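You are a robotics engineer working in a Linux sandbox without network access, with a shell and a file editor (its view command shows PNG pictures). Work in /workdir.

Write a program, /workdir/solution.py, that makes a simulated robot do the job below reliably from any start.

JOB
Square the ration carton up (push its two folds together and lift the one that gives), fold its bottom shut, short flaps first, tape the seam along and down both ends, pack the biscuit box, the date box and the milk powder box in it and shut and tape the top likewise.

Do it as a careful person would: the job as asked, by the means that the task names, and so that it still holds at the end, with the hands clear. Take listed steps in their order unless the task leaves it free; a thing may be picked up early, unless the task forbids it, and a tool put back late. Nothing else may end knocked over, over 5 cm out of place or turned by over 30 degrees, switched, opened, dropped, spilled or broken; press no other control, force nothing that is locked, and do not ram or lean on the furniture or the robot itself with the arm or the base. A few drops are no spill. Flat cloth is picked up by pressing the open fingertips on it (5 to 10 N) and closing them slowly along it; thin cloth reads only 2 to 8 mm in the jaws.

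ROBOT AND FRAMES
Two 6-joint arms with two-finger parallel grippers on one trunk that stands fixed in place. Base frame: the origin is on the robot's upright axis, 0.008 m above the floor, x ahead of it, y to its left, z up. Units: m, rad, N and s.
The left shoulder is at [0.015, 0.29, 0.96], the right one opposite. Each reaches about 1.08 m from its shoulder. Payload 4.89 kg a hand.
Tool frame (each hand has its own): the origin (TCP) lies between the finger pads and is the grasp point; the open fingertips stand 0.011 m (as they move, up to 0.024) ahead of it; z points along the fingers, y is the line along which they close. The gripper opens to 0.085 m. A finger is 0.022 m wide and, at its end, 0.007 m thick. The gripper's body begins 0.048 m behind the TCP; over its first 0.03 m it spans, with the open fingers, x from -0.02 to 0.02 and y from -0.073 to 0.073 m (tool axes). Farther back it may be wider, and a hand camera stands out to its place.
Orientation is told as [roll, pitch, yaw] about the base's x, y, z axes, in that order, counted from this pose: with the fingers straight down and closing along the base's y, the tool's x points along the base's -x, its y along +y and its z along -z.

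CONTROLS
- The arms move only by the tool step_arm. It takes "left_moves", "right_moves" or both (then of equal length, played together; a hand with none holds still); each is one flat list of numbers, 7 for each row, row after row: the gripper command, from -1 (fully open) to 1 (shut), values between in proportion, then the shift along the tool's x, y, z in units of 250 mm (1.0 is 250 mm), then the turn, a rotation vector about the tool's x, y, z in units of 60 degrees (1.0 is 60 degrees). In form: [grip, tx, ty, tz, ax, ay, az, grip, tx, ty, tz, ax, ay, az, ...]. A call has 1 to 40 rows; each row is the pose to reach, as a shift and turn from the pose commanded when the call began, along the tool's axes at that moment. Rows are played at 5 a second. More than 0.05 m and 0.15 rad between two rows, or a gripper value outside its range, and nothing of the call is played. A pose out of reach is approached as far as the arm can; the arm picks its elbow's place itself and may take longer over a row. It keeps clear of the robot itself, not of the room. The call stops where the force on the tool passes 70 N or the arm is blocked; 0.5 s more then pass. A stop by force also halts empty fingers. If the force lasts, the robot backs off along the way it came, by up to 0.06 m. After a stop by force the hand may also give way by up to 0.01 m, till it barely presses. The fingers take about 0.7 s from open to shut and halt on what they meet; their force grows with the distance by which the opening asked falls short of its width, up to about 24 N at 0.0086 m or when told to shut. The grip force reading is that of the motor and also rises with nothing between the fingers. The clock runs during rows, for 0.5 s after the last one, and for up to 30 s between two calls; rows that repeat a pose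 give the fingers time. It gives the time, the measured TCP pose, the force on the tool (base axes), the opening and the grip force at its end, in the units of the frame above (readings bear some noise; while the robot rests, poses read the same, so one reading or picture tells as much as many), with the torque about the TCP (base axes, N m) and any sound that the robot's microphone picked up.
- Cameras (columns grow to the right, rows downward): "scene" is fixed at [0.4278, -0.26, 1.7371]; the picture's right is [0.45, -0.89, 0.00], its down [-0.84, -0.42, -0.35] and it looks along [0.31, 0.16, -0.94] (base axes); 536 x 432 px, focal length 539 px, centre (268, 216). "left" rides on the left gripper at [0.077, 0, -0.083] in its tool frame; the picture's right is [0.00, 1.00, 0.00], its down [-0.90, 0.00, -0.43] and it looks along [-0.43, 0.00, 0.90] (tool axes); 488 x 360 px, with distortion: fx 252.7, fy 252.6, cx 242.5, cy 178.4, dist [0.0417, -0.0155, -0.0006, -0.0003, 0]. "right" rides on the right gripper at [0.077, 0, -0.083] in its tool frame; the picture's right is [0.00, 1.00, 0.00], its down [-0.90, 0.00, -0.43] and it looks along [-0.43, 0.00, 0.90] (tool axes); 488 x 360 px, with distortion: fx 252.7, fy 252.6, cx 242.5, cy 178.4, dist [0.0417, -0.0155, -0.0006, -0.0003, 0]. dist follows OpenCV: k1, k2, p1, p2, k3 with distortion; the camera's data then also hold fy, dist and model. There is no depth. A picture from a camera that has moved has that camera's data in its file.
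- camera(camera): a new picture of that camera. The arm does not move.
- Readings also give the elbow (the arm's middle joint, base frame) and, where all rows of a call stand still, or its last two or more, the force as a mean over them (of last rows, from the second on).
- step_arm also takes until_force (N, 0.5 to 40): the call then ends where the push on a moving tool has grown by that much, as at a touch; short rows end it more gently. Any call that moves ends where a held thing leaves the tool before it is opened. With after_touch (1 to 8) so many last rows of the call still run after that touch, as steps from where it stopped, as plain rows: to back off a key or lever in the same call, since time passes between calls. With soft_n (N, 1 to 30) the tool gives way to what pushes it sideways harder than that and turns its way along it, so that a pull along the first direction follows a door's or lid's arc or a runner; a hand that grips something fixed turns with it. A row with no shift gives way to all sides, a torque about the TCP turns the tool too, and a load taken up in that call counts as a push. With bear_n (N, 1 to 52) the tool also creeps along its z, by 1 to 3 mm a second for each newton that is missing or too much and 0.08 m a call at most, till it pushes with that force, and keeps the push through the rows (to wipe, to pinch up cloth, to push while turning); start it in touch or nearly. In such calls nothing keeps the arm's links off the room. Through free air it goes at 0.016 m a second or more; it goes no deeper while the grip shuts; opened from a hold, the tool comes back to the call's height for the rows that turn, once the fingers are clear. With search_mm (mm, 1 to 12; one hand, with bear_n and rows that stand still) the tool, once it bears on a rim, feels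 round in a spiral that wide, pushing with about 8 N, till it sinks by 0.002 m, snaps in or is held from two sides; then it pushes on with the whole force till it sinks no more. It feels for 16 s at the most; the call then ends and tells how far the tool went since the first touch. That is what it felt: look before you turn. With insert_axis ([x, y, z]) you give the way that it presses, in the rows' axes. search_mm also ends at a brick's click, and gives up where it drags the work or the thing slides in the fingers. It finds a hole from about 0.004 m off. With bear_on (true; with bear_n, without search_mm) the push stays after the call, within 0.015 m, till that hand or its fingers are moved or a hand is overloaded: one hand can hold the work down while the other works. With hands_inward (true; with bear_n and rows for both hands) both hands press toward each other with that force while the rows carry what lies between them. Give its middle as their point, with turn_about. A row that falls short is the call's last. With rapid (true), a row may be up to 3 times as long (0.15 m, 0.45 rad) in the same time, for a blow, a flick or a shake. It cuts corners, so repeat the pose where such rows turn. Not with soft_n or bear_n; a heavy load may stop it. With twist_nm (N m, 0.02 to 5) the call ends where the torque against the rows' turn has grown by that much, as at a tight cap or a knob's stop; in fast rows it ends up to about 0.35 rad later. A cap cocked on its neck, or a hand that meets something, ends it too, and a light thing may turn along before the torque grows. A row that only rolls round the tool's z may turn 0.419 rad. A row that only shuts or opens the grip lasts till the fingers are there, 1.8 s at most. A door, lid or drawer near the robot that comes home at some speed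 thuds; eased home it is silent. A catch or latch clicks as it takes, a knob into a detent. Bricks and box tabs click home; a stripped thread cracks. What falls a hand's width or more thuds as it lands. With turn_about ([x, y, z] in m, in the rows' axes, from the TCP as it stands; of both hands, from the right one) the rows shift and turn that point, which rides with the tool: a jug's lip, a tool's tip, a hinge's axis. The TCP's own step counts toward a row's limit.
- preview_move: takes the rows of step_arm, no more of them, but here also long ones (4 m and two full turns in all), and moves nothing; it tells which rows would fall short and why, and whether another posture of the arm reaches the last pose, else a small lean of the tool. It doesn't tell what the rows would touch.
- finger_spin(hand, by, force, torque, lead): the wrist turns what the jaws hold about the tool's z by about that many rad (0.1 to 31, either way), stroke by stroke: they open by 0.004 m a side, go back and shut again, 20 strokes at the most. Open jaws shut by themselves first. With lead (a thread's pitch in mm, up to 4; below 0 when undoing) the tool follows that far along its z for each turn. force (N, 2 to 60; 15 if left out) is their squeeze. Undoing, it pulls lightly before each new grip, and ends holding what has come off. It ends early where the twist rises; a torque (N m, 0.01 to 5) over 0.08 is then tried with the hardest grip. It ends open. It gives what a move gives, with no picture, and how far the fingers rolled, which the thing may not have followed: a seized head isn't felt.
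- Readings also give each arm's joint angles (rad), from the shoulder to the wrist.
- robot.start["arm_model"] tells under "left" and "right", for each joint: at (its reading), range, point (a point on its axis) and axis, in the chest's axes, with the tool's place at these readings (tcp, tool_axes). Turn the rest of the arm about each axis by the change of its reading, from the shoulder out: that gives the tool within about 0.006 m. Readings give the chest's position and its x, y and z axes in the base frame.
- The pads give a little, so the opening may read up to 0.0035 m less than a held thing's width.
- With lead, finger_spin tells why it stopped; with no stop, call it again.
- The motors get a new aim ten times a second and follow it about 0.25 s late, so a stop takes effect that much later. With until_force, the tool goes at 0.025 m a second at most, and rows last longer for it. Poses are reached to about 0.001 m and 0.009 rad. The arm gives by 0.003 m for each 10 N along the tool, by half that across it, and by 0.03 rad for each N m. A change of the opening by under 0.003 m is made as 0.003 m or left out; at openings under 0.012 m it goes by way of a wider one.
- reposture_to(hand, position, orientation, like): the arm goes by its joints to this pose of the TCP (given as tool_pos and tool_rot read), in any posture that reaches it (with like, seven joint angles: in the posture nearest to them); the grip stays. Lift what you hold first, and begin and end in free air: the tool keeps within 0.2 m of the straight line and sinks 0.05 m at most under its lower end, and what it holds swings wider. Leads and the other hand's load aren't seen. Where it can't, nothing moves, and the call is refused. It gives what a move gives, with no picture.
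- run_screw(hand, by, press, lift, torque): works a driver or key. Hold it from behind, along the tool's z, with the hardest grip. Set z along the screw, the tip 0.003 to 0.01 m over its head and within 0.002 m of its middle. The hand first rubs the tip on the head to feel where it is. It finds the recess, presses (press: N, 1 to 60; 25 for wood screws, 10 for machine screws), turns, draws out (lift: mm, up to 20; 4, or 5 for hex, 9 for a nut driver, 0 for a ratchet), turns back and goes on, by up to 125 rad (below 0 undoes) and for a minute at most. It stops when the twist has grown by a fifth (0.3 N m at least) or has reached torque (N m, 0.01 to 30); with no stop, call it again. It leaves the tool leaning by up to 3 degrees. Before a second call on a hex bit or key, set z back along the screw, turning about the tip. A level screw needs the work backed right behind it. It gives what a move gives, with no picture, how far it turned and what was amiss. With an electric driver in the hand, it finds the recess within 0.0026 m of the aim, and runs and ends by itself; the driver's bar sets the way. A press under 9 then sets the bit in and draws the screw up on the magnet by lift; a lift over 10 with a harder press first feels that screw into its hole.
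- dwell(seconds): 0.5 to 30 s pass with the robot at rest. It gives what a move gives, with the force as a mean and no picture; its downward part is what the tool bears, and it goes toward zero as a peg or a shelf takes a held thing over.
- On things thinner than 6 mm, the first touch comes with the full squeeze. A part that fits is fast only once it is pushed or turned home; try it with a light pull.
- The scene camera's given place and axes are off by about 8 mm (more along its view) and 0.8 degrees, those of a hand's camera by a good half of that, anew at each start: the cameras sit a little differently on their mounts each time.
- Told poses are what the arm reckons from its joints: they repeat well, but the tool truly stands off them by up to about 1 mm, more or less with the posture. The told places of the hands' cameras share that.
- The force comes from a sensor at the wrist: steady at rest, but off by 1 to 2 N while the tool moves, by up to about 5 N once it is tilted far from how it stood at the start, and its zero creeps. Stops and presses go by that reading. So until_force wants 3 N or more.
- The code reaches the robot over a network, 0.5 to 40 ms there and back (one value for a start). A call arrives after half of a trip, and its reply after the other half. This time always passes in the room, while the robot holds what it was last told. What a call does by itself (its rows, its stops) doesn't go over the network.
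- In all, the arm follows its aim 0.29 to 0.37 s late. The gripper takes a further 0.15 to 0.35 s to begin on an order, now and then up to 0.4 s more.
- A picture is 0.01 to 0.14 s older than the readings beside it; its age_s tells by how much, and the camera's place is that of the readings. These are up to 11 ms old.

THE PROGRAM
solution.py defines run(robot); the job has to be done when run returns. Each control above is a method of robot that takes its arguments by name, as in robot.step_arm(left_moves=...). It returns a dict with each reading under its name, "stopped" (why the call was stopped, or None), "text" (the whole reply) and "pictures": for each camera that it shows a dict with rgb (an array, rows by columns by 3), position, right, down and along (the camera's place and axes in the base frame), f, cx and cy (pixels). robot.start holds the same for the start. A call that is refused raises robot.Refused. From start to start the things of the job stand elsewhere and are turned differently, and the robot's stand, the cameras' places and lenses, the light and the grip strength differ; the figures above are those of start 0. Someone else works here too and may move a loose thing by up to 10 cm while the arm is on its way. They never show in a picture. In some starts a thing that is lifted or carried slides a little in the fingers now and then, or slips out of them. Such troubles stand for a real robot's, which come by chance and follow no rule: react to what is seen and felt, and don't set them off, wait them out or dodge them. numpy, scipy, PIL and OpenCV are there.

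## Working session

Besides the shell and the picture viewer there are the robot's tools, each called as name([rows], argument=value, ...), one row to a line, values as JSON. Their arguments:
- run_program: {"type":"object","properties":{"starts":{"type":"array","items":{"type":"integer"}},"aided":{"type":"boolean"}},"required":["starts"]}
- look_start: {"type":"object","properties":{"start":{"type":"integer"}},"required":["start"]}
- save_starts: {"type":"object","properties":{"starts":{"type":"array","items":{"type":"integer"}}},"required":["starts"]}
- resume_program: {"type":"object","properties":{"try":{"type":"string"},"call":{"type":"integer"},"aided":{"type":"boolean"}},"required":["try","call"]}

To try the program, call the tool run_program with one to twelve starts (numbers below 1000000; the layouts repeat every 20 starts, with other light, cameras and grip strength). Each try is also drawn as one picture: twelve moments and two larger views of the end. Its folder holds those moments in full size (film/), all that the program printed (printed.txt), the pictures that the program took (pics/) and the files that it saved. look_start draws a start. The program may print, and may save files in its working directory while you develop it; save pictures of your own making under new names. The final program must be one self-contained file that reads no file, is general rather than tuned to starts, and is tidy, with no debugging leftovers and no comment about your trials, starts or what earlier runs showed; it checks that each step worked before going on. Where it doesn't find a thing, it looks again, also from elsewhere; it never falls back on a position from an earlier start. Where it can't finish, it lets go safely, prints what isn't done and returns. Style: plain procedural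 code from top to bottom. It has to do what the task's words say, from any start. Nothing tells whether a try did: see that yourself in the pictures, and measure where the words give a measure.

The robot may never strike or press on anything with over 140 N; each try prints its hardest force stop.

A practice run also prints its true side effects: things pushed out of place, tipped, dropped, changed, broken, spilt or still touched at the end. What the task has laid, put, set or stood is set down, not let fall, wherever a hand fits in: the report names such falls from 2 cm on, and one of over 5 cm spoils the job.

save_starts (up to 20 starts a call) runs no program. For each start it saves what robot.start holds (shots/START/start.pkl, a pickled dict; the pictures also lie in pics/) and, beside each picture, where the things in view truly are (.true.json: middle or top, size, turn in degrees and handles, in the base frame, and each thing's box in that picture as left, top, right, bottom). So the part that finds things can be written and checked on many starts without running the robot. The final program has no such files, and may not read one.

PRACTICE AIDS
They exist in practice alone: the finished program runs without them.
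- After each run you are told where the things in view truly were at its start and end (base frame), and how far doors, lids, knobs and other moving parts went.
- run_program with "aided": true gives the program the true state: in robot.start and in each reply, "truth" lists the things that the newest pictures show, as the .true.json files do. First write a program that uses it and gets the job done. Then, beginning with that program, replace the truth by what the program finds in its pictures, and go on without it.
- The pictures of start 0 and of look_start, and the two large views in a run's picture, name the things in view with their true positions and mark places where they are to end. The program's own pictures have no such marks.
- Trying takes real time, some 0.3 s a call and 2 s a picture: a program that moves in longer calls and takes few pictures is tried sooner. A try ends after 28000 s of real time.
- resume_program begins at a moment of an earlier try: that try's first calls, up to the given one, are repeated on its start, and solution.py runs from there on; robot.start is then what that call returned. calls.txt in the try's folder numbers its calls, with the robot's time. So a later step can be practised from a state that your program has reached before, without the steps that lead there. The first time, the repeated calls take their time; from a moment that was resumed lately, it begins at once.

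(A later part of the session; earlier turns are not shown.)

```bash
cd /workdir && cat p1.py
```

```text
"""Square the ration carton up, shut and tape its bottom, pack three boxes, shut and tape its top.

A pose is a pair (TCP position, matrix of the tool's axes). A thing on the table is a block:
a dict of its foot's middle 'at', the level direction 'axis' of its length, and its 'size'.
"""
import collections
import contextlib
import itertools
import re

import cv2
import numpy as np
from scipy.optimize import minimize
from scipy.spatial.transform import Rotation

UP = np.array([0.0, 0.0, 1.0])
SIDE = {'left': -1.0, 'right': 1.0}
JOINT_RANGE = np.array([[-2.967, 2.967], [-1.658, 1.954], [0.2, 2.85], [-1.151, 4.764], [0.2, 2.94], [-3.054, 3.054]])
CAMERA_ON_TOOL = np.array([0.077, 0.0, -0.083])
USUAL_TABLE_HEIGHT = 0.74  # serves for the first look, until the table has been felt
WORKSPACE_MIDDLE = (0.6, -0.15)  # the middle of the area that is searched for things
BETWEEN_THE_HANDS = (0.53, 0.03)  # where the two arms work together best
LOOKOUTS = ((0, 0), (0.12, -0.03), (0.2, 0.15), (0.25, 0.45), (-0.1, 0.48))  # ahead and inward of a hand's home
SURE_SIGHTING = 0.7  # the trust that one clear sighting earns, or two poor ones that agree
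REAR_LIMIT = -0.21  # furniture may stand right behind the robot

# The carton: half lengths between its walls, and its outline in each way that it stands.
HALF_LENGTH, HALF_WIDTH, HALF_BOARD = 0.122, 0.087, 0.002
FLAT = (0.414, 0.272, 0.008)
TUBE = (0.248, 0.268, 0.177)
BOTTOM_OPEN = (0.248, 0.178, 0.271)
BOTTOM_SHUT = (0.248, 0.178, 0.189)
ON_END = (0.186, 0.178, 0.247)
TOP_OPEN = (0.248, 0.178, 0.187)
TOP_SHUT = (0.248, 0.178, 0.106)
BOXES = {'biscuit box': (0.12, 0.05, 0.036), 'date box': (0.09, 0.054, 0.032), 'milk powder box': (0.11, 0.052, 0.04)}
PALEST = {'biscuit box': 0.5, 'date box': 0.65, 'milk powder box': 0.8}  # the depth of colour that counts as a box in glare
OFF_CENTRE = (0, 0.008, -0.008, 0.016, -0.016, 0.024, -0.024)  # where along a thing the fingers may go in a tight spot
LEAFLET = (0.42, 0.193, 0.265)

# The tape gun's axes: toward its roller, toward its roll, along the roll's axle. Places count from the roller.
GUN_SIZE = (0.307, 0.125, 0.058)
GUN_MIDDLE = np.array([-0.1415, 0.0505, -0.029])
GUN_HUB = np.array([-0.1065, 0.0595, 0.025])
GUN_HANDLE = np.array([-0.232, 0.033, 0.0])
GUN_SPINE = np.array([[0, 0, 0], [-0.28, 0.033, 0], GUN_HUB * [1, 1, 0], GUN_MIDDLE * [1, 1, 0]])
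GUN_UPRIGHT, GUN_LEANING = -5, 55

# How far the fingers slant toward the gun's roller: at best, and at least for taping. In a steeper hold the gun may sag.
BEST_SLANT, LEAST_SLANT = 48, 36
BEST_GRASP = (0, BEST_SLANT, 0)

# The gun rests on its side plate or, after a fall, heeled over by 90 or 180 degrees. For each of these:
# where it is gripped, how wide it is there, and at what heel it is set down again.
GUN_GRIP = {0: np.array([-0.192, 0.033, 0.003]), 90: np.array([-0.118, 0.027, -0.002]), 180: np.array([-0.204, 0.033, 0.0])}
GUN_GRIP_WIDTH = {0: 0.022, 90: 0.052, 180: 0.022}
GUN_RIGHTED_TO = {0: 0, 90: 40, 180: 95}

S = {}  # the robot, its last reply, the hands' poses and loads, and what has been measured so far
THINGS = {}  # the things on the table by name, as last seen or set down


# ---------------------------------------------------------------- geometry

def unit(v):
    return np.asarray(v, float) / np.linalg.norm(v)


def level(v):
    return unit([v[0], v[1], 0.0])


def turn(axis, degrees):
    return Rotation.from_rotvec(unit(axis) * np.radians(degrees)).as_matrix()


def heading(degrees):
    return np.array([np.cos(np.radians(degrees)), np.sin(np.radians(degrees)), 0.0])


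def leftward(v):
    return np.array([-v[1], v[0], 0.0])


def angle_from(a, b):
    return np.degrees(np.arctan2(leftward(a) @ b, a @ b))


def lean(toward, degrees):
    """Straight down, leant toward a level direction."""
    return -UP * np.cos(np.radians(degrees)) + level(toward) * np.sin(np.radians(degrees))


def frame(z, y):
    z = unit(z)
    y = unit(y - z * (y @ z))
    return np.column_stack([np.cross(y, z), y, z])


def placed(point, axes, local):
    """The pose that puts this point of the tool at a point of the room."""
    return point - axes @ np.array(local, float), axes


def shifted(pose, by):
    return pose[0] + by, pose[1]


def resting(point, axes, normal, opening=0.0):
    """The pose with the fingertips just touching a plane, their middle over the point."""
    n = np.abs(axes.T @ normal)
    return placed(point + normal * (0.011 * n[0] + (opening / 2 + 0.007) * n[1]), axes, [0, 0, 0.024])


def block(at, axis, size):
    return {'at': np.array([at[0], at[1], S['table']]), 'axis': axis, 'size': size}


def block_axes(thing):
    return np.column_stack([thing['axis'], leftward(thing['axis']), UP])


def footprint(thing):
    grid = np.array(list(itertools.product(np.linspace(-0.5, 0.5, 9), np.linspace(-0.5, 0.5, 7), [0])))
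    return thing['at'] + (grid * thing['size']) @ block_axes(thing).T


def distance(points, thing):
    """How far points lie outside a block; below zero inside it. The leaflet's face leans back from its foot."""
    local = (points - thing['at']) @ block_axes(thing)
    length, width, height = thing['size']
    beyond = np.stack([abs(local[..., 0]) - length / 2, abs(local[..., 1]) - width / 2, local[..., 2] - height], -1)
    outside = np.linalg.norm(np.maximum(beyond, 0), axis=-1) + np.minimum(beyond.max(-1), 0)
    if thing['size'] == LEAFLET:
        return np.maximum(outside, 0.5 * local[..., 2] - 0.866 * (local[..., 1] + width / 2))
    return outside


def obstacles(*left_out):
    return [thing for name, thing in THINGS.items() if name not in (*left_out, *S['load'].values())]


def in_carton(thing):
    return thing['at'][2] > S['table'] + HALF_BOARD


def around_box(box):
    """What the hand keeps clear of at a box. Within the carton, the four walls count instead of the carton's bulk."""
    if not in_carton(box):
        return obstacles(*BOXES)
    carton = THINGS['carton']
    shifts = [block_axes(carton) @ (heading(angle) * np.subtract(carton['size'], 0.003)) for angle in range(0, 360, 90)]
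    return obstacles('carton', *BOXES) + [dict(carton, at=carton['at'] + shift) for shift in shifts]


def gun_hold(slant, slide=0.0, heel=0):
    """The tool's pose in the axes of the gun that it holds."""
    return GUN_GRIP[heel] + [slide, 0, 0], turn(heading(0), heel) @ frame(lean(heading(0), slant), heading(-90))


def on_held_gun(points, pose, hold):
    """Where points of the gun are in the room."""
    return pose[0] + (points - hold[0]) @ hold[1] @ pose[1].T


# ---------------------------------------------------------------- the arms' reach and bulk

def other(hand):
    return 'left' if hand == 'right' else 'right'


def shoulder(hand):
    return np.array([0.06, -0.42 * SIDE[hand], 0.96])


def joints(hand, pose):
    """The joint angles for a pose in the arm's usual posture, or None."""
    side, z = SIDE[hand], pose[1][:, 2]
    wrist = pose[0] - 0.242 * z - shoulder(hand)
    radius = np.hypot(wrist[0], wrist[1])
    if radius < 0.16:
        return None
    swing = np.arctan2(wrist[1], wrist[0]) - side * np.arcsin(0.134 / radius)
    ahead = heading(np.degrees(swing))
    link = unit(np.cross(z, leftward(ahead)))
    out, up = (wrist - 0.1 * link) @ ahead, wrist[2] - 0.1 * link[2]
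    cosine = (out ** 2 + up ** 2 - 0.425 ** 2 - 0.392 ** 2) / (2 * 0.425 * 0.392)
    if abs(cosine) > 1:
        return None
    elbow = np.arccos(cosine)
    lift = np.arctan2(out, up) - np.arctan2(0.392 * np.sin(elbow), 0.425 + 0.392 * cosine)
    bend = (lift + elbow + np.arctan2(link[2], link @ ahead) + 1.33) % (2 * np.pi) - 1.33
    tilt = np.arccos(np.clip(side * z @ leftward(ahead), -1, 1))
    roll = side * np.arctan2(np.cross(-link, pose[1][:, 0]) @ z, -link @ pose[1][:, 0])
    return np.array([side * swing, lift, elbow, bend, tilt, roll])


def balls(a, b, radius, count):
    return np.column_stack([np.linspace(a, b, count), np.full(count, radius)])


def arm_balls(hand, pose, load=None):
    """The arm, and the fingers or their load if named, as rows of x, y, z, radius; None out of reach."""
    q = joints(hand, pose)
    if q is None:
        return None
    p, (x, y, z) = pose[0], pose[1].T
    ahead = heading(np.degrees(SIDE[hand] * q[0]))
    aside = SIDE[hand] * leftward(ahead)
    elbow = shoulder(hand) + 0.425 * (np.sin(q[1]) * ahead + np.cos(q[1]) * UP)
    forearm = elbow + 0.392 * (np.sin(q[1] + q[2]) * ahead + np.cos(q[1] + q[2]) * UP)
    camera = p + pose[1] @ CAMERA_ON_TOOL
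    parts = [balls(shoulder(hand) + 0.138 * aside, elbow + 0.138 * aside, 0.055, 8), balls(elbow, forearm, 0.042, 9),
             balls(forearm - 0.013 * aside, forearm + 0.134 * aside, 0.046, 4),
             balls(p - 0.262 * z, p - 0.11 * z, 0.046, 5),
             balls(p - 0.055 * z - 0.05 * y, p - 0.055 * z + 0.05 * y, 0.022, 4), balls(camera, camera, 0.02, 1)]
    if load:
        parts.append(balls(p + 0.005 * z - 0.04 * y, p + 0.005 * z + 0.04 * y, 0.015, 4))
    if load in BOXES:
        parts.append(balls(p - 0.04 * x, p + 0.04 * x, 0.035, 3))
    if load == 'tape gun':
        places = on_held_gun(GUN_SPINE, pose, S['hold'])
        parts += [balls(places[0], places[1], 0.028, 8), balls(places[2], places[2], 0.062, 1)]
    return np.vstack(parts)


def arms_apart(a, b):
    """The gap between two arms. The robot keeps a wider berth around their upper links."""
    gaps = np.linalg.norm(a[:, None, :3] - b[None, :, :3], axis=2) - a[:, None, 3] - b[None, :, 3]
    return min(gaps.min() + 0.01, gaps[:8].min() - 0.025, gaps[:, :8].min() - 0.025)


def room(hand, pose, load=None, others=(), other_arm=None):
    """The arm's least distance from its joints' limits, itself, the table, the robot's stand and mast and the others."""
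    arm = arm_balls(hand, pose, load)
    if arm is None:
        return -1.0
    points, q = arm[:, :3], joints(hand, pose)
    gaps = [points[:, 2] - S['table'], points[:, 0] - REAR_LIMIT, np.maximum(points[:, 0] - 0.18, points[:, 2] - 0.82),
            np.hypot(points[:, 0] + 0.13, points[:, 1]) - 0.08, *(distance(points, thing) for thing in others)]
    from_pillar = np.linalg.norm(np.maximum(points[16] - shoulder(hand), [-1, -1, 0])) - 0.157
    least = min((np.min(gaps, axis=0) - arm[:, 3]).min(), from_pillar, arms_apart(arm[:8], arm[21:31]) - 0.017,
                0.1 * q[2] ** 2, 0.3 * min(*(q - JOINT_RANGE[:, 0]), *(JOINT_RANGE[:, 1] - q)))
    return least if other_arm is None else min(least, arms_apart(arm, other_arm))


# ---------------------------------------------------------------- moving

def require(condition, trouble):
    if not condition:
        raise RuntimeError(trouble)


def measured(hand):
    reply = S['reply']
    axes = Rotation.from_euler('xyz', reply[hand + '_tool_rot']).as_matrix() @ np.diag([-1.0, 1.0, -1.0])
    return np.array(reply[hand + '_tool_pos']), axes


def tare(*hands):
    for hand in hands:
        S['zero'][hand] = np.array(S['reply'][hand + '_wrist_force'])


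def push(ways):
    """How hard the hands push along their ways, over their last reading in free air."""
    return np.mean([(S['zero'][hand] - S['reply'][hand + '_wrist_force']) @ way for hand, way in ways.items()])


def rows(hand, poses):
    start, axes = S[hand]
    numbers = []
    for position, orientation in poses:
        numbers += [1 - 2 * S['opening'][hand] / 0.085, *(axes.T @ (position - start) / 0.25),
                    *(Rotation.from_matrix(axes.T @ orientation).as_rotvec() / np.radians(60))]
    return [float(number) for number in numbers]


def play(paths, until_force=None):
    """Move each hand through its list of poses. Tells whether a touch ended the move."""
    options = {'until_force': until_force} if until_force else {}
    done = 0
    while done < len(next(iter(paths.values()))):
        part = {hand: poses[done:done + 40] for hand, poses in paths.items()}
        reply = S['reply'] = S['robot'].step_arm(**{hand + '_moves': rows(hand, part[hand]) for hand in part}, **options)
        S['heard'].update(re.findall(r'\w+', ' '.join(re.findall(r'heard: (.*)', reply['text']))))
        stop = reply['stopped']
        for hand in SIDE:
            if stop or hand + ' hand out of reach' in reply['text']:
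                S[hand] = measured(hand)
            elif hand in part:
                S[hand] = part[hand][-1]
        if not stop:
            require(all(np.linalg.norm(S[h][0] - part[h][-1][0]) < 0.01 for h in part), 'a pose was out of reach')
            done += 40
        elif 'left the tool' in stop:
            done += max(int(re.search(r'row (\d+)', stop).group(1)) - 2, 0)
        else:
            require(until_force and 'limit' not in stop and 'blocked' not in stop, stop)
            return True
        for hand, load in S['load'].items():
            if load and not holding(hand):
                S['load'][hand], S['fallen'][load] = None, 0
                raise RuntimeError('the %s slipped out of the fingers' % load)
    return False


def holding(hand):
    width, force = S['reply'][hand + '_grip_width'], S['reply'][hand + '_gripper_force']
    return force > 2 if S['opening'][hand] > 0 else width > 0.0015


def move(goals, step=0.04, until_force=None):
    """Move each hand straight to its pose, by at most this step a row."""
    turns = {hand: Rotation.from_matrix(S[hand][1].T @ goal[1]).as_rotvec() for hand, goal in goals.items()}
    count = 1 + int(max(max(np.linalg.norm(goals[h][0] - S[h][0]) / step, np.linalg.norm(turns[h]) / 0.13) for h in goals))
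    return play({h: [(S[h][0] + (goals[h][0] - S[h][0]) * t, S[h][1] @ Rotation.from_rotvec(turns[h] * t).as_matrix())
                     for t in np.arange(1, count + 1) / count] for h in goals}, until_force)


def nudge(shifts, step=0.04, until_force=None):
    return move({hand: shifted(S[hand], by) for hand, by in shifts.items()}, step, until_force)


def approach(goals):
    require(not move(goals, 0.005, 7), 'the fingers met something on their way')


def grip(openings):
    S['opening'].update(openings)
    play({hand: [S[hand]] for hand in openings})


def touch_down(hand, depth, force=4):
    return nudge({hand: -depth * UP}, 0.002, force)


def press(ways, force, reach=0.025):
    """Creep the hands along their ways till they push with this force."""
    gone = 0.0
    for _ in range(25):
        missing = force - push(ways)
        if abs(missing) < 0.7 + 0.06 * force:
            return
        step = np.clip(missing * 0.00035, -0.005, 0.005)
        gone += step
        require(abs(gone) < reach, 'a hand did not find the surface that it was to press on')
        nudge({hand: way * step for hand, way in ways.items()}, 0.002)
    raise RuntimeError('what a hand presses on keeps giving way')


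def leg(hand, start, goal):
    """Poses on a straight line, with the last joint rolling evenly within its range."""
    ends = joints(hand, start), joints(hand, goal)
    if ends[0] is None or ends[1] is None:
        return None
    pivot = np.cross(start[1][:, 2], goal[1][:, 2]) + 1e-9
< truncated lines 358-434 >
... tint[(pic['rgb'].max(2) > 50) & (pic['rgb'].max(2) < 245)]
        S['cast'][camera] = np.zeros(2)
        for spread in (0.25, 0.12, 0.08):
            S['cast'][camera] = np.median(lit[np.linalg.norm(lit - S['cast'][camera], axis=1) < spread], axis=0)
    pic['tint'], pic['light'] = tint - S['cast'][camera], logs[..., 0].copy()
    return pic


def project(pic, points):
    d = points - pic['position']
    depth = np.maximum(d @ pic['along'], 1e-3)
    x, y = d @ pic['right'] / depth, d @ pic['down'] / depth
    if 'dist' in pic:
        k1, k2, p1, p2, k3 = pic['dist']
        r2 = np.minimum(x * x + y * y, 2.5)
        radial = 1 + r2 * (k1 + r2 * (k2 + r2 * k3))
        x, y = x * radial + 2 * p1 * x * y + p2 * (r2 + 2 * x * x), y * radial + p1 * (r2 + 2 * y * y) + 2 * p2 * x * y
    return pic['f'] * x + pic['cx'], pic.get('fy', pic['f']) * y + pic['cy']


def sample(pic, image, points, outside=0.0):
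    """The image's values where a two-way array of points shows in the picture."""
    u, v = (np.clip(w, -9, 9999).astype(np.float32) for w in project(pic, points))
    return cv2.remap(image.astype(np.float32), u, v, cv2.INTER_LINEAR, borderValue=outside)


def plane(middle, axis, half, cell):
    """A level grid of points; its columns run along the axis."""
    marks = np.arange(-int(half / cell), int(half / cell) + 1) * cell
    return middle + marks[None, :, None] * axis + marks[:, None, None] * leftward(axis)


def filled(mask):
    """The mask with its holes and bays filled, so that a box's label counts as the box."""
    mask = cv2.morphologyEx(mask.astype(np.uint8), cv2.MORPH_CLOSE, np.ones((5, 5), np.uint8))
    for contour in cv2.findContours(mask, cv2.RETR_EXTERNAL, cv2.CHAIN_APPROX_SIMPLE)[0]:
        cv2.fillConvexPoly(mask, cv2.convexHull(contour), 1)
    return mask


def colour(pic, name, depth=1.0):
    """Where the picture has a thing's colour, from 0 to 1. Glare takes depth out of a box's colour."""
    a, b = pic['tint'][..., 0] / depth, pic['tint'][..., 1] / depth
    if name == 'carton':
        return np.clip((a + b - 0.16) / 0.2, 0, 1) * ((b < 2.8 * a) & (b > 0.6 * a))
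    if name == 'tape gun':
        return (a > 0.25) & (b < 0.45 * a)
    return filled({'biscuit box': (b > 0.42) & (b > (1 + 2 * depth) * abs(a)), 'date box': (a < -0.15) & (b > 0.1),
                   'milk powder box': (a < -0.12) & (b < -0.2) & (b < 0.45 * a - 0.1)}[name])


def ring_contrast(cover, length, width, ring):
    """At each cell, the cover just inside a rectangle about it less the cover just outside. Sizes are in cells."""
    shapes = [(2 * round(length / 2) + 1 + 2 * more, 2 * round(width / 2) + 1 + 2 * more) for more in (-ring, 0, ring)]
    sums = [cv2.boxFilter(cover, -1, shape, normalize=False, borderType=cv2.BORDER_CONSTANT) for shape in shapes]
    areas = np.prod(shapes, axis=1)
    return (sums[1] - sums[0]) / (areas[1] - areas[0]) - (sums[2] - sums[1]) / (areas[2] - areas[1])


def fit_outline(pic, mask, guess, reach, spread, heights):
    """The block near the guess whose outline at these heights fits the mask best, with a 'fit' from 0 to 1."""
    length, width, _ = guess['size']
    coarse = min(width / 10, 0.008)
    best = guess
    for ring, within, angles, slacks in ((2, reach, np.arange(-spread, spread + 1, 5), [0]),
                                         (10, 2 * coarse, np.arange(-4, 4.1, 0.5) if spread else [0], range(-6, 7, 2))):
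        around, best, cell = best, {'fit': -np.inf}, 2 * coarse / ring
        for angle in angles:
            axis = turn(UP, angle) @ around['axis']
            points = plane(block(around['at'], axis, None)['at'], axis, within + length / 2 + 4 * coarse, cell)
            cover = np.min([sample(pic, mask, points + height * UP, 0.5) for height in heights], axis=0)
            cover = cv2.GaussianBlur(cover, (0, 0), 0.2 * ring)
            beyond = np.linalg.norm((points - around['at'])[..., :2], axis=-1) > within
            for slack in slacks:
                fit = ring_contrast(cover, length / cell + slack, width / cell + slack, ring) - beyond
                peak = np.unravel_index(fit.argmax(), fit.shape)
                if fit[peak] > best['fit']:
                    best = dict(block(points[peak], axis, guess['size']), fit=fit[peak])
    return best


def silhouette(pic, foot, rise):
    """Where the picture would show a body with this foot and these rising edges, from 0 to 1."""
    corners = np.column_stack(project(pic, np.vstack([footprint(foot), footprint(foot) + rise])))
    hull = cv2.convexHull((16 * np.clip(corners, -2000, 2000)).astype(np.int32))
    return cv2.fillConvexPoly(np.zeros(pic['light'].shape, np.uint8), hull, 255, cv2.LINE_AA, 4) / 255


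def see_walls(pics, guess):
    """The carton on its side, from its silhouettes: the wall that it lies on, and the angle of the two that rise."""
    masks = [colour(pic, 'carton') - 0.4 for pic in pics]

    def floor(x, y, angle):
        return block(guess['at'] + [x, y, 0], turn(UP, angle) @ guess['axis'], TUBE)

    def misfit(numbers):
        tube = floor(*numbers[:3])
        rise = -0.175 * lean(tube['axis'], numbers[3] - 90)
        return -sum((silhouette(pic, tube, rise) * mask).sum() for pic, mask in zip(pics, masks))

    starts = [np.array([0, 0, 0, wall]) + np.eye(5, 4) * [0.03, 0.03, 6, 10] for wall in range(15, 170, 30)]
    fits = [minimize(misfit, start[-1], method='Nelder-Mead', options={'initial_simplex': start, 'xatol': 0.05, 'fatol': 2})
            for start in starts]
    best = min(fits, key=lambda fit: fit.fun)
    require(best.fun < -0.08 * masks[0].size, 'the carton cannot be made out')
    return floor(*best.x[:3]), best.x[3]


def see_gun(pic, near, reach):
    """The gun, from the red hub of its roll and its red handle."""
    mask, height = colour(pic, 'tape gun'), GUN_HUB[2] - GUN_MIDDLE[2]
    hub = fit_outline(pic, mask, block(near, heading(0), (0.068, 0.068, height)), reach, 0, [height])
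    angles = np.arange(0, 360, 0.5)
    grid = GUN_HANDLE - GUN_HUB + list(itertools.product(np.linspace(-0.04, 0.05, 10), np.linspace(-0.014, 0.014, 9), [0]))
    cover = sample(pic, mask, np.array([hub['at'] + height * UP + grid @ turn(UP, a).T for a in angles])).mean(1)
    weights = np.maximum(cover - 0.5 * cover.max(), 1e-9) * (np.cos(np.radians(angles - angles[cover.argmax()])) > 0.9)
    gun = block(hub['at'], unit(weights @ [heading(a) for a in angles]), GUN_SIZE)
    gun['at'] += block_axes(gun) @ ((GUN_MIDDLE - GUN_HUB) * [1, 1, 0])
    return dict(gun, heel=0, fit=min(hub['fit'] + 0.1, cover.max()))


def see_fallen_gun(pic, near, reach):
    """The gun on edge or upside down, from its red handle and from where its brown roll shows."""
    handle = fit_outline(pic, colour(pic, 'tape gun'), block(near, heading(0), (0.112, 0.027, 0.04)), reach, 90, [0.035])
    arc = np.array([heading(angle) for angle in range(-150, -29, 10)])
    on_edge = 90, 0.086, 0, 0.13, 0.053 * arc @ turn(heading(0), 90) + [0.035, 0, 0.053]
    upside_down = 180, 0.097, -0.0175, 0.065, 0.046 * arc + [0.035, -0.009, 0.05]
    guns = []
    for axis, (heel, ahead, aside, height, roll) in itertools.product((handle['axis'], -handle['axis']), (on_edge, upside_down)):
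        gun = block(handle['at'] + ahead * axis + aside * leftward(axis), axis, (*GUN_SIZE[:2], height))
        cover = sample(pic, colour(pic, 'carton'), gun['at'] + roll[None] @ block_axes(gun).T).mean()
        guns.append(dict(gun, heel=heel, fit=(handle['fit'] + 0.2) * cover))
    return max(guns, key=lambda gun: gun['fit'])


def see_hold(pic):
    """The fingers' slant on the gun and how far they have slid along it, from the rim of its red hub; or None."""
    mask = cv2.GaussianBlur(colour(pic, 'tape gun').astype(np.float32), (0, 0), 2)
    circle = np.array([heading(angle) for angle in range(0, 360, 6)])
    rings = np.array([GUN_HUB + [0, aside / 1000, 0] + radius * circle for aside in range(-8, 9) for radius in (0.0337, 0.0367)])
    pose = measured('right')

    def fit(hold):
        covers = sample(pic, mask, on_held_gun(rings, pose, gun_hold(*hold)), 0.5).mean(1)
        return max(covers[::2] - covers[1::2])

    best = max(itertools.product(range(10, 100), np.arange(-30, 31, 2) / 1000), key=fit)
    return best if fit(best) > 0.2 else None


def see_leaflet(pic, guess):
    """The leaflet, from its two rows of four brown drawings on blank paper."""
    columns, lines = np.array([-0.153, -0.051, 0.051, 0.153]), np.array([0.22, 0.635])
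    drawings = [*itertools.product([*(columns - 0.028), *(columns + 0.028)], lines),
                *itertools.product(columns, [*(lines - 0.075), *(lines + 0.075)])]
    paper = [*itertools.product(columns, [0.04, 0.42, 0.85]),
             *itertools.product([-0.25, -0.21, -0.102, 0, 0.102, 0.21, 0.25], lines)]
    carton = silhouette(pic, THINGS['carton'], THINGS['carton']['size'][2] * UP)
    mask = cv2.GaussianBlur(np.clip(pic['tint'].min(2) / 0.15, 0, 1) * (1 - carton), (0, 0), 2)
    feet = plane(guess['at'] - LEAFLET[1] / 2 * leftward(guess['axis']), guess['axis'], 0.25, 0.005)
    best = {'fit': -np.inf}
    for angle in np.arange(-40, 41, 1.5):
        axis = turn(UP, angle) @ guess['axis']
        slope = 0.15 * leftward(axis) + LEAFLET[2] * UP
        brown, blank = (np.mean([sample(pic, mask, feet + x * axis + v * slope) for x, v in spots], axis=0)
                        for spots in (drawings, paper))
        fit = 1.3 * (brown - blank)
        if fit.max() > best['fit']:
            foot = feet[np.unravel_index(fit.argmax(), fit.shape)]
            best = dict(block(foot + LEAFLET[1] / 2 * leftward(axis), axis, LEAFLET), fit=fit.max())
    return best


def behind_an_arm(pic, point):
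    """Whether an arm stands between the scene camera and the point. Its caps are as blue as a box."""
    arms = [arm_balls(hand, S[hand]) for hand in SIDE if pic['camera'] == 'scene']
    sight_line = np.linspace(pic['position'], point, 60)[:, None]
    return any((np.linalg.norm(sight_line - arm[:, :3], axis=2) < arm[:, 3] + 0.02).any() for arm in arms if arm is not None)


def see(pic, name, guess, reach):
    """The thing as this picture shows it within reach of the guess, or None."""
    height = guess['size'][2]
    if name == 'tape gun':
        found = see_gun(pic, guess['at'], reach + 0.04)
        if found['fit'] < 0.5:
            found = max(found, see_fallen_gun(pic, guess['at'], reach + 0.1), key=lambda gun: gun['fit'])
    elif name == 'leaflet':
        found = see_leaflet(pic, guess)
    elif name == 'carton':
        found = fit_outline(pic, colour(pic, name), guess, reach, 60 if guess['size'] == FLAT else 40, [height])
    else:
        found = max((fit_outline(pic, colour(pic, name, depth), dict(guess, size=BOXES[name]), reach, 90, [0, BOXES[name][2]])
                     for depth in (1.0, PALEST[name])), key=lambda box: box['fit'])
    on_table = 'table top' not in S or distance(found['at'], S['table top']) < 0.05
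    if found['fit'] > 0.35 and on_table and not behind_an_arm(pic, found['at'] + height / 2 * UP):
        return dict(found, eye=pic['position'])
    return None


def surest(sightings):
    """The sighting with most 'trust': its own fit, and those of the sightings from elsewhere that agree with it."""
    def agree(a, b):
        return np.linalg.norm(a['at'] - b['at']) < 0.05 and np.linalg.norm(a['eye'] - b['eye']) > 0.1

    rated = [dict(a, trust=a['fit'] + 0.9 * sum(b['fit'] for b in sightings if b and agree(a, b))) for a in sightings if a]
    return max(rated, key=lambda sighting: sighting['trust'], default={'trust': 0})


def see_in_carton(pic, name, carton):
    """A box that has been caught on top of the open carton's flaps or lies on its floor; or None."""
    floor = silhouette(pic, carton, 0.04 * UP) > 0.5
    inside, least_inside = floor & colour(pic, name), 0.08
    if name == 'biscuit box':  # the brown walls redden it; as the first box in, it is told by being unlike the floor
        lit = floor & (pic['light'] > np.median(pic['light'][floor]))
        unlike = np.linalg.norm(cv2.GaussianBlur(pic['tint'], (0, 0), 0.7) - np.median(pic['tint'][lit], axis=0), axis=2)
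        inside, least_inside = filled(cv2.medianBlur((lit & (unlike > 0.15)).astype(np.uint8), 5)), 0.3
    for mask, rest, least_fit in ((colour(pic, name), carton['size'][2], 0.55), (inside, 4 * HALF_BOARD, least_inside)):
        box = fit_outline(pic, mask, dict(carton, size=BOXES[name]), 0.15, 90, [rest, rest + BOXES[name][2]])
        if box['fit'] > least_fit:
            return dict(box, at=box['at'] + rest * UP)
    return None


def edge_shares(pic, points, bare):
    """For each row of a grid on the table, along what share of its bare part in view a straight edge runs."""
    light = sample(pic, pic['light'], points)
    shown = bare & (cv2.erode(sample(pic, np.ones_like(pic['light']), points), np.ones((5, 5))) > 0.99)
    across, along = (cv2.blur(cv2.Sobel(light, -1, *order), (9, 1)) / 8 for order in ((0, 1), (1, 0)))
    sharp = abs(across) > 1.6 * cv2.blur(abs(across), (1, 11)) + 0.004
    edge = cv2.dilate((sharp & (abs(across) > 3 * abs(along))).astype(np.uint8), np.ones((2, 1)))
    return (edge * shown).sum(1) / np.maximum(shown.sum(1), 75)


def see_table(pics):
    """The table's top as a block: out to the first long edge that the pictures agree on, or else just past the things."""
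    cell, carton, leaflet = 0.004, THINGS['carton'], THINGS['leaflet']
    middle = (carton['at'] + leaflet['at']) / 2
    places = np.array([thing['at'] for thing in THINGS.values()]) - middle

    def edge(out, width, skipped):
        marks = (places @ out).max() + np.arange(skipped, 0.45, cell)
        points = middle + marks[:, None, None] * out + np.arange(-width, width, cell)[None, :, None] * leftward(out)
        bare = distance(points, carton) > 0.025
        shares = np.array([edge_shares(pic, points, bare) for pic in pics])
        second, best = np.sort(cv2.dilate(shares, np.ones((1, 7))), axis=0)[-2:]
        agreed = np.sqrt(best * np.maximum(second, 0.2))
        first = (agreed > max(0.25, 0.75 * agreed.max())).argmax()
        return (shares.max(1) ** 2).sum(), marks[first + shares[:, first:first + 8].sum(0).argmax()]

    def edges(right):
        back = leftward(right)
        return np.array([edge(right, 0.3, 0.06), edge(-right, 0.3, 0.06), edge(back, 0.6, 0.02), edge(-back, 0.6, 0.02)]).T

    right = leaflet['axis']
    for angles in (np.arange(-30, 31, 1.0), np.arange(-0.8, 0.9, 0.2)):
        right = max((turn(UP, angle) @ right for angle in angles), key=lambda axis: edges(axis)[0].sum())
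    to_right, to_left, to_back, to_front = edges(right)[1]
    to_back = min(to_back, ((footprint(leaflet) - middle) @ leftward(right)).max())
    centre = middle + right * (to_right - to_left) / 2 + leftward(right) * (to_back - to_front) / 2
    return block(centre, right, (to_right + to_left, to_back + to_front, 1.0))
```

```bash
cd /workdir && sed -n 352,440p p1.py; cat p2.py
```

```text
def leg(hand, start, goal):
    """Poses on a straight line, with the last joint rolling evenly within its range."""
    ends = joints(hand, start), joints(hand, goal)
    if ends[0] is None or ends[1] is None:
        return None
    pivot = np.cross(start[1][:, 2], goal[1][:, 2]) + 1e-9
    tilt = np.arctan2(np.linalg.norm(pivot), start[1][:, 2] @ goal[1][:, 2])
    spin = tilt + abs(ends[1][5] - ends[0][5]) + abs(ends[1][0] - ends[0][0])
    count = 1 + int(max(np.linalg.norm(goal[0] - start[0]) / 0.035, spin / 0.11))
    poses = [start]
    for t in np.arange(1, count + 1) / count:
        position, axes = start[0] + (goal[0] - start[0]) * t, turn(pivot, np.degrees(tilt) * t) @ start[1]
        q = joints(hand, (position, axes))
        if q is None:
            return None
        axes = axes @ turn(UP, np.degrees(SIDE[hand] * (ends[0][5] + (ends[1][5] - ends[0][5]) * t - q[5])))
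        if Rotation.from_matrix(poses[-1][1].T @ axes).magnitude() > 0.148:
            return None
        poses.append((position, axes))
    return poses[1:]


def home(hand, ahead=0.0, inward=0.0):
    """The hand high over its own side of the table, or shifted from there."""
    return np.array([0.42 + ahead, -0.05 - (0.5 - inward) * SIDE[hand], 1.2]), frame(-UP, heading(90))


def surroundings(hand):
    idle = other(hand)
    return S['load'][hand] or 'fingers', obstacles(), arm_balls(idle, S[idle], S['load'][idle] or 'fingers')


def route(hand, goal):
    """Poses through free air to the goal, by the first of some ways that keeps clear of everything; or None."""
    start, around = S[hand], surroundings(hand)
    ends = room(hand, start, *around), room(hand, goal, *around)
    ways = [[]]
    for back, height in itertools.product((0, 0.06, -0.08), S['table'] + np.array([0.16, 0.26, 0.36, 0.46, 0.56])):
        a, b = (shifted(pose, max(height - pose[0][2], 0.01) * UP + back * level(shoulder(hand) - pose[0]))
                for pose in (start, goal))
        ways += [[a], [b], [a, b]]
    detours = home(hand), home(hand, 0.15, 0.25)
    ways += [way[:1] + [detour] + way[1:] for detour in detours for way in ways]
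    ways += [[shifted(start, 0.07 * heading(angle))] + way for way in ways[:16] for angle in range(0, 360, 45)]
    best, least_lack = None, np.inf
    for way in ways:
        legs = [leg(hand, a, b) for a, b in zip([start] + way, way + [goal])]
        if all(legs):
            path = sum(legs, [])
            rooms, ramp = np.array([room(hand, pose, *around) for pose in path]), 0.002 * np.arange(len(path))
            lack = (np.minimum(np.minimum(ends[0] + ramp, ends[1] + ramp[::-1]), 0.03) - rooms).max()
            if lack < least_lack and rooms.min() > min(*ends, 0.004) - 0.008:
                best, least_lack = path + [goal], lack
            if least_lack < 0.005:
                break
    return best


def go(hand, goal):
    path = route(hand, goal)
    require(path, 'no clear way for the %s hand' % hand)
    play({hand: path})
    if np.linalg.norm(measured(hand)[0] - goal[0]) > 0.0015:
        S[hand] = measured(hand)[0], goal[1]
        move({hand: goal})


def go_home(*hands):
    for hand in hands:
        if np.linalg.norm(S[hand][0] - home(hand)[0]) > 0.01:
            go(hand, home(hand))


# ---------------------------------------------------------------- seeing

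def picture(camera):
    """A new picture, with its brightness and its tint (log red over green, green over blue) freed of the cast."""
    pic = dict(S['robot'].camera(camera=camera)['pictures'][camera], camera=camera)
    pic['position'] = pic['position'] + (measured(camera)[1] if camera in SIDE else np.eye(3)) @ S['mount'][camera]
    logs = np.log(cv2.GaussianBlur(pic['rgb'].astype(np.float32), (0, 0), 0.8) + 8)
    tint = logs[..., :2] - logs[..., 1:]
    if camera not in S['cast']:
        lit = tint[(pic['rgb'].max(2) > 50) & (pic['rgb'].max(2) < 245)]
        S['cast'][camera] = np.zeros(2)
        for spread in (0.25, 0.12, 0.08):
            S['cast'][camera] = np.median(lit[np.linalg.norm(lit - S['cast'][camera], axis=1) < spread], axis=0)
    pic['tint'], pic['light'] = tint - S['cast'][camera], logs[..., 0].copy()
    return pic



# ---------------------------------------------------------------- the poses of the job

def viewpoint(hand, thing, axes=None):
    """The hand's camera straight over the thing, or as near to that as the arm reaches, its rows along one of the axes."""
    length, width, height = thing['size']
    eye = thing['at'] + (height + 0.2 + 0.58 * max(width, 0.65 * length)) * UP
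    for back in np.arange(0, 0.3, 0.02):
        poses = [placed(eye + back * level(shoulder(hand) - eye), frame(lean(leftward(y), 17), y), CAMERA_ON_TOOL)
                 for y in axes or (thing['axis'], -thing['axis'])]
        poses = [pose for pose in poses if room(hand, pose, *surroundings(hand)) > 0.015]
        if poses:
            return min(poses, key=lambda pose: abs(joints(hand, pose)[5]))
    raise RuntimeError('the %s hand cannot get its camera over the place' % hand)


def flat_pose(hand, flat, out, height, tilt=0):
    """The fingertips' inner edges this far out from the flat carton's middle."""
    outward = SIDE[hand] * flat['axis']
    return placed(flat['at'] + out * outward + height * UP, frame(lean(-outward, tilt), -leftward(outward)), [-0.011, 0, 0.022])


def fold_pose(hand, flat, angle, push=0.0):
    """The left fingers at the fold that stays; the right ones at the fold that rises, then on the wall under it."""
    if hand == 'left':
        return flat_pose(hand, flat, FLAT[0] / 2 - push, 0.0015, np.interp(angle, [35, 70], [0, 20]))
    out = np.interp(angle, [90, 100], [0.17, 0.15]) * np.cos(np.radians(angle))
    height = np.interp(angle, [50, 90], [0.17, 0.155]) * np.sin(np.radians(angle)) - np.interp(angle, [90, 135], [0.006, 0])
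    return flat_pose(hand, flat, FLAT[0] / 2 - 0.17 + out - push, height)


def pin_pose(flat, out, height):
    """The left fingers in the carton's near mouth, over the flap that lies on the table."""
    inward = leftward(flat['axis'])
    point = flat['at'] - 0.035 * flat['axis'] - out * inward + height * UP
    return placed(point, frame(lean(inward, np.interp(out, [0.12, 0.16], [45, 25])), -flat['axis']), [0.011, 0, 0.022])


def roll_pose(hand, middle, across, half, angle):
    """The fingertips on a wall, half a span from the carton's middle, turned about the line between the hands."""
    outward = SIDE[hand] * across
    axes = turn(across, angle) @ frame(lean(-outward, 40), -leftward(outward))
    return placed(middle + half * outward, axes, [-0.011, 0, 0.019])


def rim(carton):
    """The middle between the creases of the upper short flaps."""
    return carton['at'] + (0.184 if carton['size'] in (BOTTOM_OPEN, BOTTOM_SHUT) else 0.101) * UP


def carry_pose(hand, carton, lift):
    """The fingers around an upright short flap. A standing carton's axis points to the left hand's end."""
    return rim(carton) - SIDE[hand] * HALF_LENGTH * carton['axis'] + (0.068 + lift) * UP, frame(-UP, carton['axis'])


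def flap_point(hinge, out, angle, radius, gap):
    """A point over the outer face of a flap that is folded in by this angle, and that face's normal."""
    folding = turn(leftward(out), -angle)
    return hinge + folding @ (radius * UP + (HALF_BOARD + gap) * out), folding @ out


def flap_pose(carton, flap, angle, gap=0.0):
    """The fingers on one of the four flaps, or pinching the near corner of the right one."""
    near, right = carton['axis'], leftward(carton['axis'])
    short, long = rim(carton), rim(carton) + 2 * HALF_BOARD * UP
    if flap == 'near':
        point, normal = flap_point(short + HALF_LENGTH * near, near, angle, np.interp(angle, [0, 90], [0.06, 0.04]), gap)
        return resting(point, frame(lean(-near, np.interp(angle, [0, 70], [15, 45])), -right), normal)
    if flap == 'far':
        radius = np.interp(angle, [40, 90], [0.068, 0.0795])
        point, _ = flap_point(short - HALF_LENGTH * near - 0.011 * right, -near, angle, radius, gap)
        return placed(point, frame(lean(right, 10), near), [-0.011, -0.0425, 0.011])
    if flap == 'right':
        point, normal = flap_point(long + HALF_WIDTH * right - 0.03 * near, right, angle, 0.06, gap)
        return resting(point, frame(lean(-right, 30), near), normal)
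    if flap == 'left':
        radius = np.interp(angle, [40, 90], [0.07, 0.062])
        point, _ = flap_point(long - HALF_WIDTH * right + 0.055 * near, -right, angle, radius, gap)
        return placed(point, frame(lean(-near, 20), -right), [0.011, 0.025, 0.021])
    point, _ = flap_point(long + HALF_WIDTH * right + 0.105 * near, right, angle, 0.075, -HALF_BOARD)
    slant = np.interp(gap, [0, 0.06], [40, 30]) if angle else 40  # drawing back, the wrist has to keep off the shoulder
    return point - gap * turn(near, angle) @ lean(-near, 40), turn(near, angle) @ frame(lean(-near, slant), -right)


def steady_pose(carton, gap):
    """The left fingers on the shut carton, beside the seam."""
    near, right = carton['axis'], leftward(carton['axis'])
    return resting(rim(carton) + (0.006 + gap) * UP - 0.06 * right + 0.03 * near, frame(lean(right, 40), near), UP)


def gun_pose(roller, axes, hold):
    return roller + axes @ hold[0], axes @ hold[1]


def lying_gun_pose(gun, grasp, gap=0.0, lift=0.0, righted=False):
    """The fingers on the gun as it rests on the table, or as it is righted there; or this gap short of it."""
    tilt, slant, swivel = grasp
    heel = GUN_RIGHTED_TO[gun['heel']] if righted else gun['heel']
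    axes = block_axes(gun) @ turn(heading(0), -heel)
    middle = gun['at'] + (abs(axes[2]) @ GUN_SIZE / 2 + 0.025 * np.radians(abs(tilt)) + lift) * UP
    position, tool = gun_pose(middle - axes @ GUN_SPINE[-1], axes, gun_hold(slant, heel=gun['heel']))
    tool = turn(UP, swivel) @ turn(gun['axis'], tilt) @ tool
    return position + gap * (-tool[:, 2] if heel else UP), tool


def hovering_gun_pose(point, axes):
    """The pose with these axes that holds the gun's middle low over a point of the table."""
    spine = on_held_gun(GUN_SPINE, (np.zeros(3), axes), S['hold'])
    return point - spine[-1] * [1, 1, 0] + (0.085 - spine[:, 2].min()) * UP, axes


def tape_pose(carton, along, height, tilt):
    """The gun's roller this far from the middle of the seam, its handle tilted toward the near end."""
    near = carton['axis']
    forward, axle = lean(-near, tilt), leftward(near)
    axes = np.column_stack([forward, np.cross(axle, forward), axle])
    return gun_pose(rim(carton) + along * near + (0.006 + height) * UP, axes, S['hold'])


def box_pose(box, tilt, lift):
    """The fingers across a box, a little past its middle, so that it hangs centred under the hand's bulk."""
    point = box['at'] + 0.01 * box['axis'] + (box['size'][2] - 0.008 + lift) * UP
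    return point, frame(lean(box['axis'], tilt), leftward(box['axis']))


def berth(carton, size, along):
    """A box lying across the floor of the carton."""
    across = leftward(carton['axis'])
    return {'at': carton['at'] + along * carton['axis'] + 0.008 * across + 0.008 * UP, 'axis': across, 'size': size}


# ---------------------------------------------------------------- choosing places

def grown(thing, by_length, by_width):
    length, width, height = thing['size']
    return dict(thing, size=(length + 2 * by_length, width + 2 * by_width, height))


def clearances(thing, others=(), overhang=0.0):
    """How far a thing stands from the table's edges, the leaflet, the tape gun and each of the others."""
    points = footprint(thing)
    yield overhang - distance(points, S['table top']).max()
    for neighbour in (THINGS['leaflet'], grown(THINGS['tape gun'], 0.02, 0.02), *others):
        yield distance(points, neighbour).min()


def gaps_around(thing, others):
    points = footprint(thing)
    return np.array([-distance(points, S['table top']).max(), *(distance(points, neighbour).min() for neighbour in others)])


def exceed(gaps, margin):
    return all(gap > margin for gap in gaps)


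def offset(a, b):
    """How far the ends of a carton have to go from one place to the other."""
    return np.linalg.norm(a['at'] - b['at']) + 0.2 * np.linalg.norm(a['axis'] - b['axis'])


def between(a, b, share):
    axis = turn(UP, share * angle_from(a['axis'], b['axis'])) @ a['axis']
    return block(a['at'] + share * (b['at'] - a['at']), axis, a['size'])


def places_near(thing, step, reach, angles):
    """Places around a thing, the nearest first."""
    marks = np.arange(-reach, reach + step / 2, step)
    axes = [turn(UP, angle) @ thing['axis'] for angle in angles]
    places = [block(thing['at'] + [x, y, 0], axis, thing['size']) for x, y, axis in itertools.product(marks, marks, axes)]
    return sorted(places, key=lambda place: offset(place, thing))


def squaring_poses(flat):
    """The tightest moments from squaring to carrying: the left pose, the right pose and the right hand's load."""
    tube = block(flat['at'] - HALF_WIDTH * flat['axis'], -flat['axis'], BOTTOM_OPEN)
    for angle in (3, 90, 145):
        yield pin_pose(flat, 0.12, 0.02), fold_pose('right', flat, angle), None
    yield pin_pose(flat, 0.14, 0.033), home('right'), None
    yield pin_pose(flat, 0.165, 0.06), home('right'), None
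    yield fold_pose('left', flat, 3), fold_pose('right', flat, 3), None
    for height, angle in ((0.089, 40), (0.136, -50), (0.21, -50)):
        yield *(roll_pose(hand, tube['at'] + height * UP, flat['axis'], 0.16, angle) for hand in SIDE), None
    yield *(carry_pose(hand, tube, 0.07) for hand in SIDE), None


def closing_poses(site):
    """The same for shutting, taping, turning over and packing."""
    for size in (TOP_OPEN, BOTTOM_OPEN):
        carton = dict(site, size=size)
        for height in (-0.053, 0.05):
            yield flap_pose(carton, 'left', 90), tape_pose(carton, -0.149, height, GUN_UPRIGHT), 'tape gun'
        yield flap_pose(carton, 'left', 90), tape_pose(carton, -0.01, 0.012, GUN_UPRIGHT), None
        yield steady_pose(carton, 0), tape_pose(carton, 0.145, -0.05, GUN_LEANING), None
        yield steady_pose(carton, 0), tape_pose(carton, 0.145, 0.012, GUN_UPRIGHT), None
        yield flap_pose(carton, 'near', 0, 0.02), flap_pose(carton, 'far', 0, 0.02), 'fingers'
        yield flap_pose(carton, 'corner', 0, 0.06), flap_pose(carton, 'far', 90), None
        yield flap_pose(carton, 'corner', 62, 0.025), flap_pose(carton, 'right', 62), None
        yield flap_pose(carton, 'corner', 30, 0.07), flap_pose(carton, 'right', 90), None
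        yield flap_pose(carton, 'left', 30), flap_pose(carton, 'right', 90), None
        yield *(carry_pose(hand, carton, 0.07) for hand in SIDE), None
    for height, angle in ((0.124, 40), (0.054, -50), (0.21, -50)):
        yield *(roll_pose(hand, site['at'] + height * UP, leftward(site['axis']), 0.13, angle) for hand in SIDE), None
    yield box_pose(berth(site, BOXES['date box'], -0.04), 0, 0), home('right'), None


def site_gaps(site, poses):
    """The gaps that are left around the carton and the arms at a site."""
    fixed = obstacles('carton', *BOXES)
    yield from clearances(site, overhang=0.01)
    for left, right, load in poses(site):
        yield room('left', left, None, fixed)
        yield room('right', right, load, fixed, arm_balls('left', left))
    if site['size'] == FLAT:
        links = arm_balls('left', pin_pose(site, 0.12, 0.004))[:21]
        yield (distance(links[:, :3], dict(site, size=(FLAT[0], *TUBE[1:]))) - links[:, 3]).min()


def low_parts(site, poses):
    """The patches of the table where the hands come lower than a box is high."""
    parts = np.vstack([arm_balls(hand, pose, load if hand == 'right' and load else 'fingers')
                       for *pair, load in poses(site) for hand, pose in zip(SIDE, pair)])
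    return [block(part, site['axis'], (2 * part[3] + 0.01, 2 * part[3] + 0.01, 1.0))
            for part in parts if part[2] - part[3] < S['table'] + 0.055]


def find_site(wish, poses):
    """The place nearest to the wish that leaves ample room for these poses, or else the one that leaves most."""
    best, margin = wish, -0.03
    for step, reach, angles in ((0.02, 0.3, range(-30, 31, 10)), (0.005, 0.03, range(-8, 9, 2))):
        for site in places_near(best, step, reach, angles):
            if exceed(site_gaps(site, poses), margin + 0.001):
                best, margin = site, min(site_gaps(site, poses))
                if margin > 0.022:
                    return best
    require(margin > -0.005, 'there is no room on the table to work on the carton')
    return best
```

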